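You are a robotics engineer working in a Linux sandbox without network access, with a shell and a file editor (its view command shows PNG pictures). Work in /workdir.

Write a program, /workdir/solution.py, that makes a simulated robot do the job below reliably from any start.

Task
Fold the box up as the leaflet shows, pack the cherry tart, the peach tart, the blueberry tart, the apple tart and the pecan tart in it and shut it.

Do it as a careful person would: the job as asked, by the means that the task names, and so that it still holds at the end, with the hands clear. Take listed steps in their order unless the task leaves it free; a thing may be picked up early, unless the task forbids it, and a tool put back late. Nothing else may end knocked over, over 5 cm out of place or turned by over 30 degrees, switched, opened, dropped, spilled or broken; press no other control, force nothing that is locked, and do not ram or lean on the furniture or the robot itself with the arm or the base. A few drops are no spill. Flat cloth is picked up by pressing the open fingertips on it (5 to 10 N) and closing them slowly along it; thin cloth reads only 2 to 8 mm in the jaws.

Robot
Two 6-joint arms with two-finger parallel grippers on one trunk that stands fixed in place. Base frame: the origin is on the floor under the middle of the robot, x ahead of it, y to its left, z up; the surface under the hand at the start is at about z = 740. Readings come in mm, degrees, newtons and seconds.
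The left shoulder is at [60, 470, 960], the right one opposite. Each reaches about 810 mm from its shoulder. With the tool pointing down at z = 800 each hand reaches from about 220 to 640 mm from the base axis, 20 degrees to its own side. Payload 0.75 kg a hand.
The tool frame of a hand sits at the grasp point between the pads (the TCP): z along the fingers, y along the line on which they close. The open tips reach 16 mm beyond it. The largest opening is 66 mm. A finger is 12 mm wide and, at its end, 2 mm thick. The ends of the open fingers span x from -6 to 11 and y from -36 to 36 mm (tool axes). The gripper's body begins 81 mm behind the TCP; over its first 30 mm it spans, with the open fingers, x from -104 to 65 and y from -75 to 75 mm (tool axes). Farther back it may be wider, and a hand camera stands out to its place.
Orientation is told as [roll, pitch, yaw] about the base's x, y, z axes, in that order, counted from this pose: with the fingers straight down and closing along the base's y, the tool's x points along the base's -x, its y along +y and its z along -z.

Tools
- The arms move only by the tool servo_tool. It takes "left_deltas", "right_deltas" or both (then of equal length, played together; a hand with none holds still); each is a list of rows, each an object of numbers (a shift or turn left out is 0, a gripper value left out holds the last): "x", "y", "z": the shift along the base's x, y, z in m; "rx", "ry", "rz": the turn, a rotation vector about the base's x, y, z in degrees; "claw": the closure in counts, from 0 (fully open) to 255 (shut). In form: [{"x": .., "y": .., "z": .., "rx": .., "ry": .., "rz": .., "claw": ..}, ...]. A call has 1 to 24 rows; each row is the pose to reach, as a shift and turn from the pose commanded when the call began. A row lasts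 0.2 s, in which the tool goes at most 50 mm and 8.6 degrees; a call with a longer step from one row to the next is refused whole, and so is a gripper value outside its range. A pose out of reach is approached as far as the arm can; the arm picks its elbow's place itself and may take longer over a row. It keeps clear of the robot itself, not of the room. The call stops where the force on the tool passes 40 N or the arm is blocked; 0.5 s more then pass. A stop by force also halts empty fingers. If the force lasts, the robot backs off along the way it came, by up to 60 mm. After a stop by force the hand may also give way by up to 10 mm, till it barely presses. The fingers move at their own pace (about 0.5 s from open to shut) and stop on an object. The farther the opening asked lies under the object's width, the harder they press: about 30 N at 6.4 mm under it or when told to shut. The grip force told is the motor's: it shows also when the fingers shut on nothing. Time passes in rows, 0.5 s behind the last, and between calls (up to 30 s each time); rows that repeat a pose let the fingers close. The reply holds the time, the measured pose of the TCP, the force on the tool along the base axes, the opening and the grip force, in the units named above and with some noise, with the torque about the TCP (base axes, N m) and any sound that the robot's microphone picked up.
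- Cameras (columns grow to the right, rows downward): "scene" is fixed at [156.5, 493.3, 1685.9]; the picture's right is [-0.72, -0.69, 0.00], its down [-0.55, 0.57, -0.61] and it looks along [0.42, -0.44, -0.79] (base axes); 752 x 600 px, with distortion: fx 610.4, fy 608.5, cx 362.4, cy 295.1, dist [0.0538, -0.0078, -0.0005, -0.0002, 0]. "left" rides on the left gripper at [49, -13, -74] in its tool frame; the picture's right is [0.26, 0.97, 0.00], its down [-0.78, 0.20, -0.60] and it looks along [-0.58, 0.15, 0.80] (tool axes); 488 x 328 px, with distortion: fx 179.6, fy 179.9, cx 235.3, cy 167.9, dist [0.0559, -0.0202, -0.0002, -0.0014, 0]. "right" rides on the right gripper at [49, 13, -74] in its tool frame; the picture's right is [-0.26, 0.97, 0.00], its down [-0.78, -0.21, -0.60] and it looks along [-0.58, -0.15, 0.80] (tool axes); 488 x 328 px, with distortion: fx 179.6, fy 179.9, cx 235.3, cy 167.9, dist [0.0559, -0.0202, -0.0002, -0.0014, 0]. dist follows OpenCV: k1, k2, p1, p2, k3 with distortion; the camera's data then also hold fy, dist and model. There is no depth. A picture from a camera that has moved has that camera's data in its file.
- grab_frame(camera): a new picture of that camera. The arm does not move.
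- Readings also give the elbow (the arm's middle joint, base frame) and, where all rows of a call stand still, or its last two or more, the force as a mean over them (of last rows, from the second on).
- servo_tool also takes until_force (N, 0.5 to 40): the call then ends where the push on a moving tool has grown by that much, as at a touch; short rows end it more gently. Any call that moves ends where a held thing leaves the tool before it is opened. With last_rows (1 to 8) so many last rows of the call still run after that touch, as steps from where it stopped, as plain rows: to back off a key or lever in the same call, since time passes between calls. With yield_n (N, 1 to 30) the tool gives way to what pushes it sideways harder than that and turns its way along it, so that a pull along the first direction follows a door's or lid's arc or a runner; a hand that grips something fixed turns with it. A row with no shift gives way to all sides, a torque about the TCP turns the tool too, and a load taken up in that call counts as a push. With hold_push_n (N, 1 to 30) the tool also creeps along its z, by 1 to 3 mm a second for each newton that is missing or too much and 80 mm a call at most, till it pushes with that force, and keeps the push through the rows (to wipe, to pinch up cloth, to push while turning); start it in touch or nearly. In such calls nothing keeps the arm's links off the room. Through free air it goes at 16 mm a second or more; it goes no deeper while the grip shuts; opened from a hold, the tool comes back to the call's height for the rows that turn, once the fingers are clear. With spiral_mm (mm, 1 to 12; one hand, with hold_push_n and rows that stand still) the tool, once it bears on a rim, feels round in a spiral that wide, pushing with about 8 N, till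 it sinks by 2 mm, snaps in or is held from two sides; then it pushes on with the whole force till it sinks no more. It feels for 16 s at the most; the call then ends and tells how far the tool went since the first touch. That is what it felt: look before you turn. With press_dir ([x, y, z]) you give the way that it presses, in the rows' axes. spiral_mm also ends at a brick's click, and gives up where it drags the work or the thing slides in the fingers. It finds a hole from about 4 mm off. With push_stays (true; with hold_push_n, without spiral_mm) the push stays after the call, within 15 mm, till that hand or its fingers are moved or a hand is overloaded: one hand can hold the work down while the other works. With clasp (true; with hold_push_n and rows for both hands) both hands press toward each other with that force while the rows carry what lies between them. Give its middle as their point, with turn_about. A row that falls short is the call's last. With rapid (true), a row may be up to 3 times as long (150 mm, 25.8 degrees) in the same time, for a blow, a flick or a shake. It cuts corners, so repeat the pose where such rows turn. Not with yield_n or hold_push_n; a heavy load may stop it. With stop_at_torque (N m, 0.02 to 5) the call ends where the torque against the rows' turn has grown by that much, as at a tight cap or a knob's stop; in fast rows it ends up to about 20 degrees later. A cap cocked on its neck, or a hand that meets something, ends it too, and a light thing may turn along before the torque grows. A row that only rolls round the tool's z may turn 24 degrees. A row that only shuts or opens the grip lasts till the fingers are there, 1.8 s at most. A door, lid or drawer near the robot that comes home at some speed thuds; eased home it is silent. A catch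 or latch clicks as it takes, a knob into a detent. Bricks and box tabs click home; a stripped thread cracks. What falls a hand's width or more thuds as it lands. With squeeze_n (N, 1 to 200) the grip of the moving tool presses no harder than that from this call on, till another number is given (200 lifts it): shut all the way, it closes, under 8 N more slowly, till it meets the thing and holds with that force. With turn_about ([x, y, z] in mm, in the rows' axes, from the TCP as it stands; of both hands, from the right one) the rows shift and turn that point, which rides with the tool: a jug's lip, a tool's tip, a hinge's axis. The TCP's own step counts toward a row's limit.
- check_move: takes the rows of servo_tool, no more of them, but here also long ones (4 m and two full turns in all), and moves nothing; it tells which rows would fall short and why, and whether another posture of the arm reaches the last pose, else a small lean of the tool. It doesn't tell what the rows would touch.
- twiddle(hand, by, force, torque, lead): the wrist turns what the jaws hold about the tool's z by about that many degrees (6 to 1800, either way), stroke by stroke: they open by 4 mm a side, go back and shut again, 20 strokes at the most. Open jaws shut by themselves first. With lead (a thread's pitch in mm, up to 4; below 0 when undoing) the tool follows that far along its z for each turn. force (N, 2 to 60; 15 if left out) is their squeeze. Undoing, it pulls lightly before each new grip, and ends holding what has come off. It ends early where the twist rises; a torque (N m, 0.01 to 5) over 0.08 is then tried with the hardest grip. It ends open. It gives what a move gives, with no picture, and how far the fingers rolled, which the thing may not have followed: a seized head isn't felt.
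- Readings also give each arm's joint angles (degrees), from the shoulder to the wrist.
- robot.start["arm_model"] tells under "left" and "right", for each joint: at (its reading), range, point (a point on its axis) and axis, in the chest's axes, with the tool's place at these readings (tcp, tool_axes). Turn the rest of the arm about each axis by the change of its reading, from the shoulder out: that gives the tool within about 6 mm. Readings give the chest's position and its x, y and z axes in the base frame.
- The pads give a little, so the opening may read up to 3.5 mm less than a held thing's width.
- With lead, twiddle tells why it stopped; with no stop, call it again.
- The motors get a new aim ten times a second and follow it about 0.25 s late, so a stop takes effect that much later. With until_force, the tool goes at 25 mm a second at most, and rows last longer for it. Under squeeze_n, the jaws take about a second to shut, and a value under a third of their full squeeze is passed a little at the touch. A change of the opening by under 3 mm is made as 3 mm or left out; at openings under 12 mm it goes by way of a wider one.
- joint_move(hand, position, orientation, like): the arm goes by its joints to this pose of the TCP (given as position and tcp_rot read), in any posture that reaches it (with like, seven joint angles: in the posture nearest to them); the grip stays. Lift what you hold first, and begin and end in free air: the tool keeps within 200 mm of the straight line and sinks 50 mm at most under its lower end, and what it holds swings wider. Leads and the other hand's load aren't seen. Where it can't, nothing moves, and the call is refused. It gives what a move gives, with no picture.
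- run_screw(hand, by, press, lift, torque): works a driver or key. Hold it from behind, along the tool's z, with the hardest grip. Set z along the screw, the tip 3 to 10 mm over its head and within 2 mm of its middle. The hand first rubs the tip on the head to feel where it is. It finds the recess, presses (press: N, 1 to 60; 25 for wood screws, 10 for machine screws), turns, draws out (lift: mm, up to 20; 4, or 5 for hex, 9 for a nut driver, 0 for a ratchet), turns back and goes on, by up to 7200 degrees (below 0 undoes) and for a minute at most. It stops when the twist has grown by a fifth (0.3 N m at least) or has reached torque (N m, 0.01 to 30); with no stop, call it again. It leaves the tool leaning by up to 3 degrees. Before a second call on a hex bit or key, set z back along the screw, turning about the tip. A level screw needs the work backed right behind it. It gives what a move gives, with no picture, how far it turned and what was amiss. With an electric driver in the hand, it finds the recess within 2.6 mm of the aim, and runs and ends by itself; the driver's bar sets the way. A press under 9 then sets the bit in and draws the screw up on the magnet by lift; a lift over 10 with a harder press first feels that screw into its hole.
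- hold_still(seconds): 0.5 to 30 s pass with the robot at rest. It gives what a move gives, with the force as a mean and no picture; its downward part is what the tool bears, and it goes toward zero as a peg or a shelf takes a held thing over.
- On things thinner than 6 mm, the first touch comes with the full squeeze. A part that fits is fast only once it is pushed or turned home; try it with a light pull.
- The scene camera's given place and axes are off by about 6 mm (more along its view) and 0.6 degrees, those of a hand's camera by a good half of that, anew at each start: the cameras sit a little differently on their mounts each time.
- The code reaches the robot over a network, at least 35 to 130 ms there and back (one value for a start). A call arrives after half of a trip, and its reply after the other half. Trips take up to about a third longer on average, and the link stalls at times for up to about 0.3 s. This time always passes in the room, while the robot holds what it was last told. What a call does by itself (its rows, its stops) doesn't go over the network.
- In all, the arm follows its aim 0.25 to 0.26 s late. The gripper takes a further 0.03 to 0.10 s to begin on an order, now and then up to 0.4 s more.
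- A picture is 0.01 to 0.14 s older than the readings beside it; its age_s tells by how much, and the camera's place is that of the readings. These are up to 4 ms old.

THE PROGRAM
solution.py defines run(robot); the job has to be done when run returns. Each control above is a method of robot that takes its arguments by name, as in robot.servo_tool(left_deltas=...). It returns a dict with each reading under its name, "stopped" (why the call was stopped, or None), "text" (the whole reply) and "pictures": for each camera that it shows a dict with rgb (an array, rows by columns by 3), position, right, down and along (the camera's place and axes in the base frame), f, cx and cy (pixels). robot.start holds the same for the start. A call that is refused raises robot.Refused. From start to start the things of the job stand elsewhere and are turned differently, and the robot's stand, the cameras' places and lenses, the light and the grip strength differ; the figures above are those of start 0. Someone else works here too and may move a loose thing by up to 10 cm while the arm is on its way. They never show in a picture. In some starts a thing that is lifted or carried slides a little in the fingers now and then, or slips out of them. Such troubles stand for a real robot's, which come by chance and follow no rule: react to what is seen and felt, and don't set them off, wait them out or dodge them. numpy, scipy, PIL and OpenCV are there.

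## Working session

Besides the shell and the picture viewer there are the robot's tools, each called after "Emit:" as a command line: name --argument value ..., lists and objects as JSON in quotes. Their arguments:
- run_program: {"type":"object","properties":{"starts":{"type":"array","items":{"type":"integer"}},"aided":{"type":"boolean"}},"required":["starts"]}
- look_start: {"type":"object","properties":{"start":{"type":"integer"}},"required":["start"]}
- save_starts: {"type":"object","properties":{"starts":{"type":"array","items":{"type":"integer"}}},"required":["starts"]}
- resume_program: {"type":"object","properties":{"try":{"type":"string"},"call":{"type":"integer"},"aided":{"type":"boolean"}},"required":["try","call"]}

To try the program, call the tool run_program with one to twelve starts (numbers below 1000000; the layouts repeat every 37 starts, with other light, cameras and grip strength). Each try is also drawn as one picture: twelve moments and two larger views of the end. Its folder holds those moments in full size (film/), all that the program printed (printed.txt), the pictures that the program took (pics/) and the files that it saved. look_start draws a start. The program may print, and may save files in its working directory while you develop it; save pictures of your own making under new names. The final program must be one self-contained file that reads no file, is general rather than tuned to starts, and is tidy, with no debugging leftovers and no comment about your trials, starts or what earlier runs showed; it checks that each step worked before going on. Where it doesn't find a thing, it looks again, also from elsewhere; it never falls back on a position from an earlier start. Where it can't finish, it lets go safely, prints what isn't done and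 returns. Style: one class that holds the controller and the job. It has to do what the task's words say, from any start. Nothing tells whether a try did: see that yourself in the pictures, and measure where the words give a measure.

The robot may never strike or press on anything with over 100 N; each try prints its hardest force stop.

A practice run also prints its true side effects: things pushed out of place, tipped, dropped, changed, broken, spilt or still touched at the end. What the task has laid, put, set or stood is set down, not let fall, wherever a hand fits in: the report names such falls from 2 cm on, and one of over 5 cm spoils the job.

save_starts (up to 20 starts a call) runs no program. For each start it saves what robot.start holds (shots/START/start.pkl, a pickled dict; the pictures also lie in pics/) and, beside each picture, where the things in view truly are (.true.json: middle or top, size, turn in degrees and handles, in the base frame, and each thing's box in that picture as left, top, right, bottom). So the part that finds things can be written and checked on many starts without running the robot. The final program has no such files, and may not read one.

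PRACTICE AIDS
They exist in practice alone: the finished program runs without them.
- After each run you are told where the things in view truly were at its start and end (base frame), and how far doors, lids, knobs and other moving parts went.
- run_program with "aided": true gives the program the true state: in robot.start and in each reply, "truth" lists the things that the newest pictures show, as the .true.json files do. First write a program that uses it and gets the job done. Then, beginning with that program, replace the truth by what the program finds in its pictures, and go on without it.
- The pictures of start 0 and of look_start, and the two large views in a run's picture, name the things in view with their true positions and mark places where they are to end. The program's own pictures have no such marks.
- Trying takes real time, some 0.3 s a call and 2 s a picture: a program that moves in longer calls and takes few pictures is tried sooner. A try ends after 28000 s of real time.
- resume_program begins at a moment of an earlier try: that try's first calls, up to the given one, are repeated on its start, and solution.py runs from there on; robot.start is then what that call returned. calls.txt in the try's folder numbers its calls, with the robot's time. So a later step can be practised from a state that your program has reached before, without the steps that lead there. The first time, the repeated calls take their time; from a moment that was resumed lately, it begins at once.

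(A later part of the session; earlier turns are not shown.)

View /workdir/v/a.png

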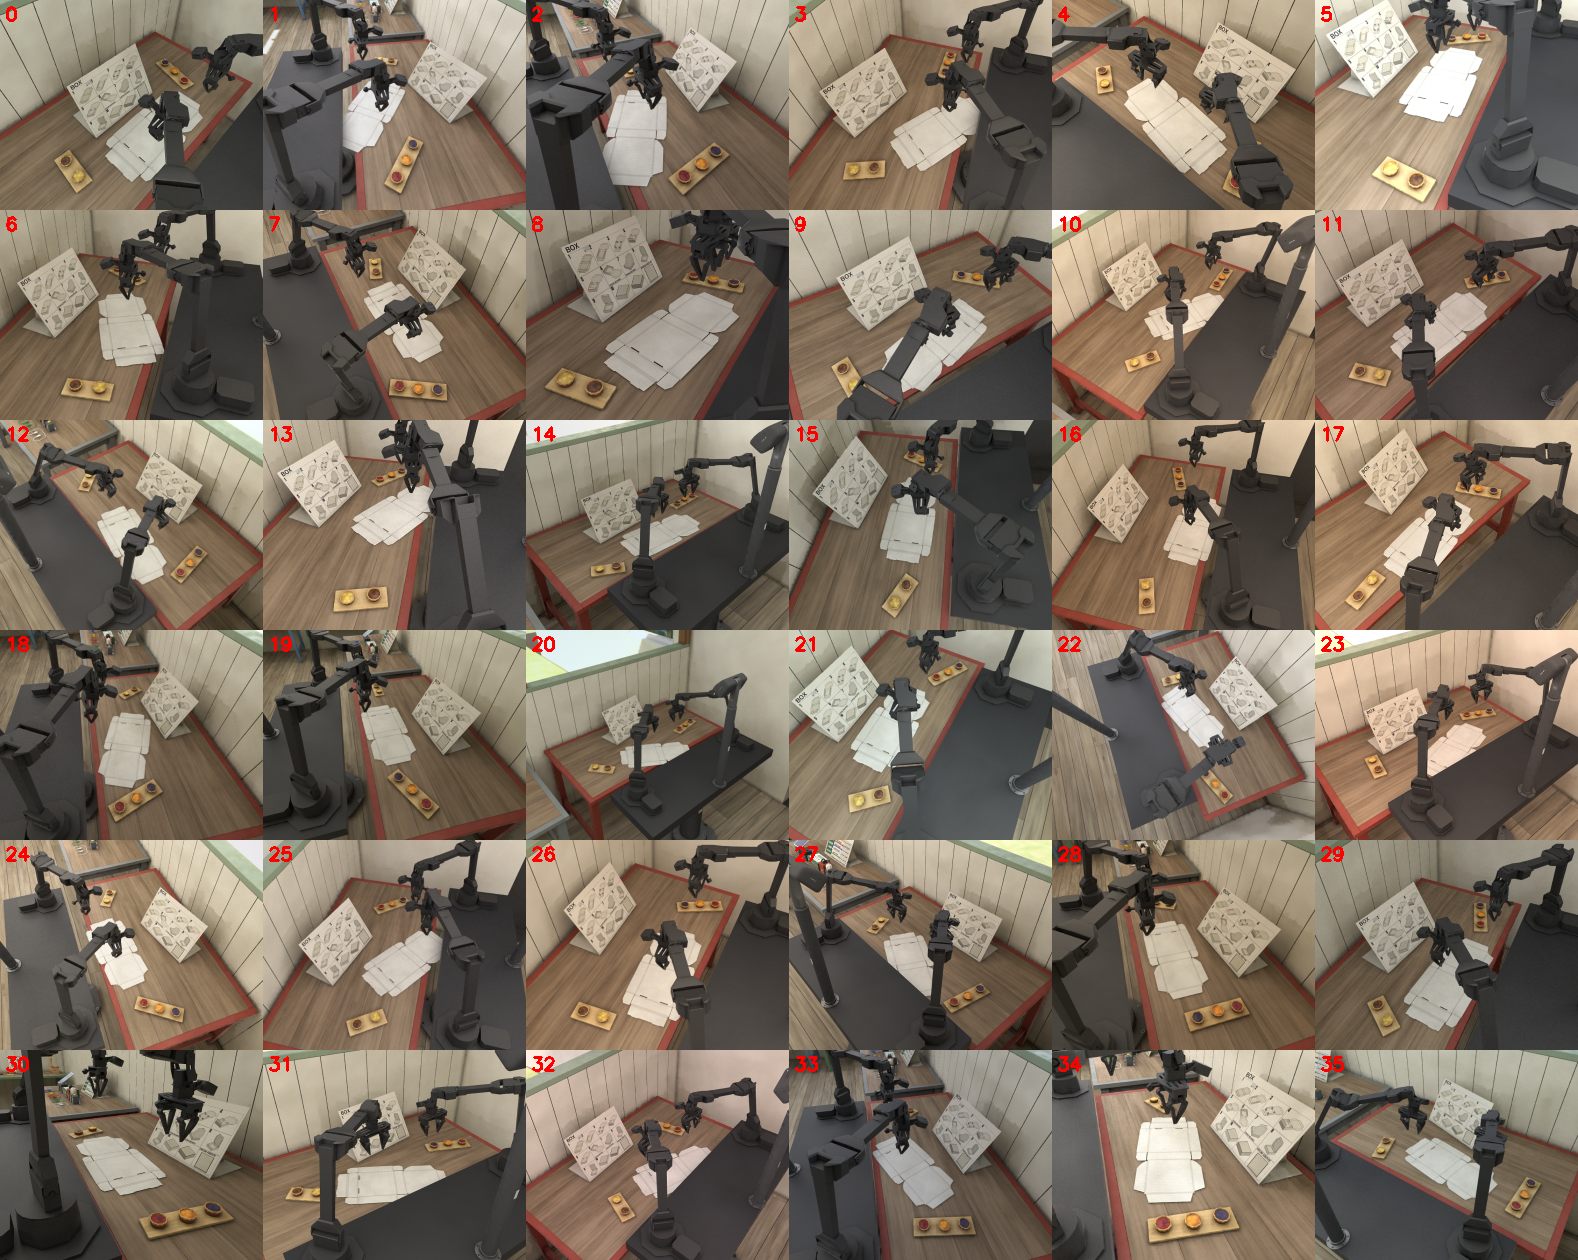

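```bash
cd /workdir; ls; ls src dev tools; wc -l src/* dev/*.py
```

```text
dev
pics
runs
shots
solution.py
src
start0
tools
v
dev:
e1.py
e2.py
e3.py
e4.py
e5.py
e6.py
e7.py
e8.py
f1.py
f2.py
f3.py
f4.py
f_steps_old.py
kin.py
lib0.py
lib1.py
state.py
steps.py
steps_old.py
vis.py

src:
a_head.py
b_motion.py
f_steps.py
z_dev.py

tools:
cam.py
dr.sh
dry.py
er.py
idfit.py
idfit2.py
idfit3.py
lay.py
lg.py
mk.sh
mont.py
o.sh
pv.py
rs.py
top.py
tx.py
  176 src/a_head.py
  250 src/b_motion.py
  377 src/f_steps.py
   62 src/z_dev.py
   20 dev/e1.py
   14 dev/e2.py
   30 dev/e3.py
   34 dev/e4.py
   26 dev/e5.py
   39 dev/e6.py
   38 dev/e7.py
   28 dev/e8.py
   41 dev/f1.py
   44 dev/f2.py
    7 dev/f3.py
    5 dev/f4.py
   29 dev/f_steps_old.py
   48 dev/kin.py
   47 dev/lib0.py
  110 dev/lib1.py
    1 dev/state.py
   26 dev/steps.py
   79 dev/steps_old.py
   55 dev/vis.py
 1586 total
```

```bash
cd /workdir; cat src/a_head.py src/b_motion.py
```

```text
"""Fold a mailer box, pack five tarts in it and shut it, with two soft arms.

Lengths are in mm, angles in degrees and forces in N.  The box frame has its origin on the
table under the middle of the box's floor, y toward the lid and z up.
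"""
import re
from types import SimpleNamespace

import cv2
import numpy as np
from scipy.spatial.transform import Rotation


def vec(*values):
    return np.array(values, float)


def unit(v):
    return np.asarray(v, float) / np.linalg.norm(v)


def sin(angle):
    return np.sin(np.radians(angle))


def cos(angle):
    return np.cos(np.radians(angle))


def heading(v):
    return np.degrees(np.arctan2(v[1], v[0]))


def wrap(angle):
    return (angle + 180) % 360 - 180


def turn(rotvec):
    return Rotation.from_rotvec(np.asarray(rotvec, float), degrees=True).as_matrix()


def rotvec(R):
    return Rotation.from_matrix(R).as_rotvec(degrees=True)


def about_y(a):
    return np.array([[cos(a), 0, sin(a)], [0, 1, 0], [-sin(a), 0, cos(a)]])


def about_z(a):
    return np.array([[cos(a), -sin(a), 0], [sin(a), cos(a), 0], [0, 0, 1]])


def facing(azimuth, tilt, roll):
    """Tool axes for fingers that point toward an azimuth, tilted from straight down.

    With roll 0 the jaws close level and the camera is underneath; with roll 90 or -90 the
    finger on that side of the tool's y is the lower one."""
    return about_z(azimuth) @ about_y(-tilt) @ DOWN @ about_z(-roll)


X, Y, Z = np.eye(3)
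DOWN = np.diag([-1.0, 1.0, -1.0])
TABLE = 740.0

# The arms: waist, shoulder, elbow, forearm roll, wrist pitch, wrist roll.
HANDS = ('left', 'right')
SIDE = {'left': 1.0, 'right': -1.0}
JOINT_MIN = vec(-175, -104, 2, -175, -105, -175)
JOINT_MAX = vec(175, 70, 178, 175, 126, 175)
STIFFNESS = vec(0.75, 4.6, 3.96, 1.36, 0.65, 0.18)  # N m per degree
UPPER_ARM, FOREARM, WRIST = vec(59.55, 0, 300), 300.0, 199.75
WIDE = 66.0
TIP = (3, 0, 16)  # a point of the fingers: tool x, finger (-1, 1, or 0 for between them), tool z
GRASP = (3, 0, 0)


def chain(hand, q):
    """The TCP's pose, and a point and the axis of each joint."""
    s = SIDE[hand]
    shoulder = vec(60, 470 * s, 960)
    waist = about_z(-s * q[0])
    upper = waist @ about_y(q[1])
    elbow = shoulder + upper @ UPPER_ARM
    fore = upper @ about_y(q[2])
    wrist = elbow + FOREARM * fore[:, 2]
    rolled = fore @ about_z(-s * q[3])
    R = rolled @ about_y(q[4]) @ about_z(-s * q[5])
    points = np.array([shoulder, shoulder, elbow, wrist, wrist, wrist])
    axes = np.array([-s * Z, waist[:, 1], waist[:, 1], -s * fore[:, 2], rolled[:, 1], -s * R[:, 2]])
    return wrist + WRIST * R[:, 2], R, points, axes


def forward(hand, q):
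    return chain(hand, q)[:2]


def inverse(hand, p, R, near=None):
    """Joint angles for a TCP pose, with the wrist as near as may be to a given posture."""
    s = SIDE[hand]
    w = p - WRIST * R[:, 2] - vec(60, 470 * s, 960)
    upper, kink = np.linalg.norm(UPPER_ARM), heading(UPPER_ARM[::-2])
    bend = np.degrees(np.arccos(np.clip((w @ w - upper ** 2 - FOREARM ** 2) / (2 * upper * FOREARM), -1, 1)))
    lean = heading((w[2], np.hypot(w[0], w[1]))) - heading((upper + FOREARM * cos(bend), FOREARM * sin(bend)))
    M = (about_z(heading(w)) @ about_y(lean + bend)).T @ R
    pitch = np.degrees(np.arccos(np.clip(M[2, 2], -1, 1)))
    postures = [vec(-s * heading(w), lean - kink, bend + kink, -s * heading(k * M[:2, 2]), k * pitch,
                    -s * heading((-k * M[2, 0], k * M[2, 1]))) for k in (1, -1)]
    if near is None:
        return postures[0]
    return min((near + wrap(q - near) for q in postures), key=lambda q: np.abs(q - near).sum())


def slack(hand, q):
    """How far each joint sags under gravity, and how far its friction holds it back."""
    p, R, points, axes = chain(hand, q)

    def lever(joint, point):
        return np.cross(point - points[joint], -Z) @ axes[joint] / 1000

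    bracket = points[3] - 100 * R[:, 0]
    load = 2.41 * lever(1, points[2]) + 1.18 * lever(1, points[3]) + 0.53 * lever(1, p)
    sag = vec(0, 0.15 + load, 0.3, 2.9 * lever(3, p) + 1.8 * lever(3, bracket),
              1.15 * lever(4, p) + 0.78 * lever(4, bracket), 0)
    return sag, vec(0.18, 0.58 + 0.5 * abs(load), 0.45, 0.2, 0.25, 0.25)


# The blank: each panel's parent, the outward normal and the place of its crease, and its outline.
CARD = 3.0


def mirrored(half):
    return half + [(-x, y) for x, y in half[::-1]]


PANELS = {
    'floor': (None, None, 0, mirrored([(91.5, -96.5), (91.5, 96.5)])),
    'front': ('floor', -Y, 96.5, mirrored([(92.9, -145.5), (92.9, -96.5)])),
    'top': ('front', -Y, 144.3, mirrored([(89.2, -151.3), (89.2, -144.3)])),
    'inner': ('top', -Y, 151.3, mirrored([(33.7, -196.8), (34.5, -199.8), (67, -199.8), (67.8, -196.8),
                                          (86, -196.8), (89.2, -151.3)])),
    'back': ('floor', Y, 96.5, mirrored([(92, 96.5), (92, 146)])),
    'lid': ('back', Y, 145, mirrored([(88, 145), (88, 328)])),
    'flap': ('lid', Y, 328, mirrored([(82.6, 328), (70.8, 368.5)])),
}
for sign in (-1, 1):
    for kind, parent, normal, crease, outline in (
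            ('side', 'floor', sign * X, 91.5, [(91.5, -94.2), (139.8, -94.2), (139.8, 94.2), (91.5, 94.2)]),
            ('front ear', ('side', sign), -Y, 93.5,
             [(95.3, -152.2), (128.4, -152.2), (138, -133.2), (138, -93.5), (95.3, -93.5)]),
            ('back ear', ('side', sign), Y, 93.5,
             [(95, 93.5), (138, 93.5), (138, 129.9), (128.2, 149.6), (95, 149.6)]),
            ('wing', 'lid', sign * X, 86.5, [(86.5, 152), (99, 157.5), (110, 168), (120, 181), (127.5, 196),
                                             (127.5, 306.5), (86.5, 320.7)])):
        PANELS[kind, sign] = (parent, normal, crease, [(sign * x, y) for x, y in outline[::sign]])


def folded(panel, angles):
    """Rotation and shift that take a panel from its place in the flat blank to its folded place."""
    parent, normal, crease, _ = PANELS[panel]
    if parent is None:
        return np.eye(3), np.zeros(3)
    R, shift = folded(parent, angles)
    fold, pivot = turn(np.cross(normal, Z) * angles.get(panel, 0)), normal * crease + Z * CARD / 2
    return R @ fold, shift + R @ (pivot - fold @ pivot)


def on_panel(panel, angles, x, y, z=CARD / 2):
    R, shift = folded(panel, angles)
    return R @ vec(x, y, z) + shift


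class Trouble(Exception):
    """A step did not go as it should."""


class BoxJob:
    """The controller and the job."""

    def __init__(self, robot):
        self.robot = robot
        self.state = robot.start
        self.origin, self.axes = vec(0, 0, TABLE), np.eye(3)
        self.angles = {panel: 0.0 for panel in PANELS}
        self.arms = {hand: SimpleNamespace(bias=np.zeros(6), opening=WIDE) for hand in HANDS}
        self.front, self.back, self.near = 'left', 'right', 1
        self.clicked = False
        for hand in HANDS:
            self.take_over(hand)

    # ---- Where the arms are ----

    def joints(self, hand):
        """The joint angles as read, refined by the finer reading of the tool's pose."""
        near = np.delete(vec(*self.state[hand + '_joint angles']), 2)
        R = Rotation.from_euler('xyz', self.state[hand + '_tcp_rot'], degrees=True).as_matrix() @ DOWN
        return inverse(hand, vec(*self.state[hand + '_position']), R, near)

    def pose(self, hand):
        """The TCP's true pose in the base frame."""
        return forward(hand, self.joints(hand) + self.arms[hand].bias)

    def tool_point(self, tip, opening):
        return vec(tip[0], tip[1] * opening / 2, tip[2])

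    def place(self, hand, tip=TIP):
        """Where a point of the fingers is, in the box frame."""
        p, R = self.pose(hand)
        return self.to_box(p + R @ self.tool_point(tip, self.state[hand + '_opening']))

    def aimed(self, hand, tip=TIP):
        """Where a point of the fingers was last sent, in the box frame."""
        arm = self.arms[hand]
        return self.to_box(arm.goal[0] + arm.goal[1] @ self.tool_point(tip, arm.opening))

    def to_box(self, point):
        return (point - self.origin) @ self.axes

    def to_base(self, point):
        return self.origin + np.asarray(point, float) @ self.axes.T

    def set_frame(self, x, y, yaw):
        self.origin, self.axes = vec(x, y, TABLE), about_z(yaw)

    # ---- Moving ----

    def take_over(self, hand):
        """Start afresh from where the arm stands, as the robot does after a stop."""
        arm = self.arms[hand]
        arm.q = self.joints(hand)
        arm.command = forward(hand, arm.q - slack(hand, arm.q)[0])
        arm.goal = self.pose(hand)
        arm.way, arm.trim, arm.force = np.zeros(6), np.zeros(6), np.zeros(3)
        arm.adrift = True

    def command(self, hand, row):
        """The pose to ask for so that the soft arm reaches a row's pose and pushes with its force."""
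        arm = self.arms[hand]
        q = inverse(hand, row.p, row.R, arm.q + arm.bias) - arm.bias
        arm.way = arm.way + (np.sign(q - arm.q) - arm.way) * (1 - np.exp(-np.abs(q - arm.q) / 0.06))
        arm.q, arm.goal, arm.opening, arm.force = q, (row.p, row.R), row.opening, row.force
        sag, friction = slack(hand, q)
        p, R, points, axes = chain(hand, q)
        torque = np.sum(np.cross(p + R @ row.tip - points, row.force) * axes, axis=1) / 1000
        asked = q - sag + friction * arm.way + arm.trim + torque / STIFFNESS
        if np.any(asked < JOINT_MIN) or np.any(asked > JOINT_MAX):
            raise Trouble(f'the {hand} hand cannot reach its place')
        return asked

    def rows(self, hand, points, R=None, tip=TIP, opening=None, force=None, step=35.0, least=1):
        """Rows that lead a point of the fingers through places in the box frame.

        R and opening are one value, reached at the first place, or one for each place.  The
        force grows to its new value over the whole way."""
        arm = self.arms[hand]
        points = np.atleast_2d(np.asarray(points, float))
        last = (self.aimed(hand, tip), self.axes.T @ arm.goal[1], arm.opening)
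        turns = np.broadcast_to(last[1] if R is None else R, (len(points), 3, 3))
        openings = np.broadcast_to(last[2] if opening is None else opening, len(points))
        path = []
        for target in zip(points, turns, openings):
            shift, swing, gape = target[0] - last[0], rotvec(target[1] @ last[1].T), target[2] - last[2]
            count = int(np.ceil(max(np.linalg.norm(shift) / step, np.linalg.norm(swing) / min(7, step),
                                    abs(gape) / (8 if tip[1] else 22), 1)))
            path += [(last[0] + shift * t, turn(swing * t) @ last[1], last[2] + gape * t)
                     for t in np.arange(1, count + 1) / count]
            last = target
        path += [last] * (least - len(path))
        change = 0 if force is None else self.axes @ vec(*force) - arm.force
        rows = []
        for i, (point, axes, gape) in enumerate(path):
            axes, local = self.axes @ axes, self.tool_point(tip, gape)
            rows.append(SimpleNamespace(p=self.to_base(point) - axes @ local, R=axes, opening=float(gape),
                                        tip=local, force=arm.force + change * (i + 1) / len(path)))
        return rows

    def play(self, rows, **options):
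        """Play rows for one hand or both.  Tells whether they ran to their end."""
        count = max(map(len, rows.values()))
        rows = {hand: own + own[-1:] * (count - len(own)) for hand, own in rows.items()}
        pushes = {hand: arm.force for hand, arm in self.arms.items() if hand not in rows and np.any(arm.force)}
        reached = self.send(rows, options)
        stop = self.state['stopped'] or ''
        for hand, force in pushes.items() if stop else ():
            self.send({hand: self.rows(hand, self.aimed(hand), force=force @ self.axes, least=3)}, {})
        if 'left the tool' in stop:
            # Card that slides out of a pinch ends a call, but does no harm.
            first = min(reached + 1, count - 1)
            return count == 1 or self.play({hand: own[first:] for hand, own in rows.items()}, **options)
        return reached == count

    def steps(self, rows):
        """The poses to ask for, in steps that the robot accepts, each with the number of its row."""
        kept = {hand: dict(vars(self.arms[hand])) for hand in rows}
        last = {hand: inverse(hand, *self.arms[hand].command, self.arms[hand].q) for hand in rows}
        steps = []
        try:
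            for number, together in enumerate(zip(*rows.values())):
                asked = {hand: self.command(hand, row) for hand, row in zip(rows, together)}
                parts = 1
                for hand in rows:
                    (p0, R0), (p1, R1) = forward(hand, last[hand]), forward(hand, asked[hand])
                    parts = max(parts, np.linalg.norm(p1 - p0) / 47, np.linalg.norm(rotvec(R1 @ R0.T)) / 8.1,
                                np.abs(asked[hand] - last[hand]).max() / 8.1)
                for t in np.arange(1, np.ceil(parts) + 1) / np.ceil(parts):
                    steps.append((number, {hand: (*forward(hand, last[hand] + t * (asked[hand] - last[hand])),
                                                  self.arms[hand].opening) for hand in rows}))
                last = asked
        except Trouble:
            for hand in rows:
                vars(self.arms[hand]).update(kept[hand])
            raise
        return steps

    def send(self, rows, options):
        """Send rows to the robot.  Tells how many of them it got through."""
        steps = self.steps(rows)
        size = int(np.ceil(len(steps) / np.ceil(len(steps) / 24)))
        for first in range(0, len(steps), size):
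            numbers, poses = zip(*steps[first:first + size])
            self.note(self.robot.servo_tool(**{hand + '_deltas': [self.delta(hand, *pose[hand]) for pose in poses]
                                               for hand in rows}, **options))
            for hand in rows:
                self.arms[hand].command = poses[-1][hand][:2]
            stop = self.state['stopped']
            short = [hand for hand in rows if hand + ' hand out of reach' in self.state['text']]
            for hand in HANDS if stop else short:
                self.take_over(hand)
            if stop or short:
                row = re.search(r'row (\d+)', stop or '')
                return numbers[min(int(row.group(1)), len(numbers)) - 1 if row else 0]
        return steps[-1][0] + 1

    def delta(self, hand, p, R, opening):
        p0, R0 = self.arms[hand].command
        values = (*(p - p0) / 1000, *rotvec(R @ R0.T), np.clip(255 * (1 - opening / WIDE), 0, 255))
        return dict(zip(('x', 'y', 'z', 'rx', 'ry', 'rz', 'claw'), map(float, values)))

    def note(self, reply):
        self.state = reply
        self.clicked |= 'click' in reply['text']

    def wait(self, seconds):
        self.note(self.robot.hold_still(seconds=seconds))

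    def move(self, hand, *way, **how):
        if not self.attempt(hand, *way, **how):
            raise Trouble(f'the {hand} hand was stopped')

    def attempt(self, hand, points, R=None, tip=TIP, opening=None, force=None, step=35.0, least=1, **options):
        """Move where a stop does no harm."""
        return self.play({hand: self.rows(hand, points, R, tip, opening, force, step, least)}, **options)

    def settle(self, hand):
        """In free air, take what the arm is off by into its later commands."""
        arm = self.arms[hand]
        arm.trim = np.clip(arm.trim + arm.q - self.joints(hand), -1.5, 1.5)

    def stay(self, hand):
        """Take the place where the hand has got to for its aim."""
        arm = self.arms[hand]
        arm.q, arm.goal = self.joints(hand), self.pose(hand)

    def push(self, hand):
        """The force with which the hand reads to push, in the box frame."""
        return -vec(*self.state[hand + '_force']) @ self.axes

    def swing(self, hand, point, R, tip=TIP, opening=None):
        """Go through free air to a pose in the box frame by the joints, which suits large turns."""
        arm = self.arms[hand]
        end = self.rows(hand, point, R, tip, opening, (0, 0, 0))[-1]
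        start, goal = arm.q + arm.bias, inverse(hand, end.p, end.R)
        if arm.adrift:
            self.anchor(hand)
        arm.trim = np.zeros(6)
        count = int(np.ceil(max(np.max(np.abs(goal - start) / vec(4, 4, 4, 7, 7, 7)), 3)))
        rows = []
        for t in np.arange(1, count + 1) / count:
            p, axes = forward(hand, start + t * (goal - start))
            rows.append(SimpleNamespace(**{**vars(end), 'p': p, 'R': axes}))
        if not self.play({hand: rows}):
            raise Trouble(f'the {hand} hand was stopped')

    def anchor(self, hand):
        """Make the commanded pose known exactly again."""
        arm = self.arms[hand]
        p, R = forward(hand, arm.q - slack(hand, arm.q)[0])
        self.state = self.robot.joint_move(
            hand=hand, position=p.tolist(), like=np.insert(arm.q, 2, 0).tolist(),
            orientation=Rotation.from_matrix(R @ DOWN).as_euler('xyz', degrees=True).tolist())
        arm.command, arm.way, arm.adrift = (p, R), np.zeros(6), False

    def travel(self, hand, point, R, tip=TIP, opening=None, height=90.0, step=35.0):
        """Rise, cross over at a safe height and come down to a place."""
        here = self.aimed(hand)
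        if here[2] < height - 1:
            self.move(hand, vec(*here[:2], height), force=(0, 0, 0))
        self.swing(hand, vec(*point[:2], max(height, point[2])), R, tip, opening)
        if point[2] < height:
            self.move(hand, point, tip=tip, step=step)

    def press(self, hand, x, y, R, height=90.0, force=16.0):
        """Hold the card down with the shut fingers."""
        self.let_up(hand)
        self.travel(hand, (x, y, 14), R, opening=0, height=height)
        self.move(hand, (x, y, CARD + 1), step=4)
        self.move(hand, (x, y, CARD + 1), force=(0, 0, -force), least=4)

    def let_up(self, hand):
        """Take the push off a hand and lift it clear of the card."""
        if np.any(self.arms[hand].force):
            here = self.place(hand)
            self.move(hand, here + Z, force=(0, 0, 0), least=3)
            self.move(hand, here + 14 * Z, step=7)

    def touch_down(self, hand, tip):
        """Lower a fingertip in small steps until it lags behind, and tell its height there."""
        start, lags, pushes = self.aimed(hand, tip), [], []
        for depth in np.arange(0, 8, 0.7):
            self.move(hand, start - depth * Z, tip=tip)
            lags.append(self.place(hand, tip)[2] - self.aimed(hand, tip)[2])
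            pushes.append(-self.push(hand)[2])
            if lags[-1] > min(lags) + 1.7 or (pushes[-1] > min(pushes) + 4.5 and lags[-1] > min(lags) + 0.6):
                break
        self.stay(hand)
        return self.place(hand, tip)[2]
```

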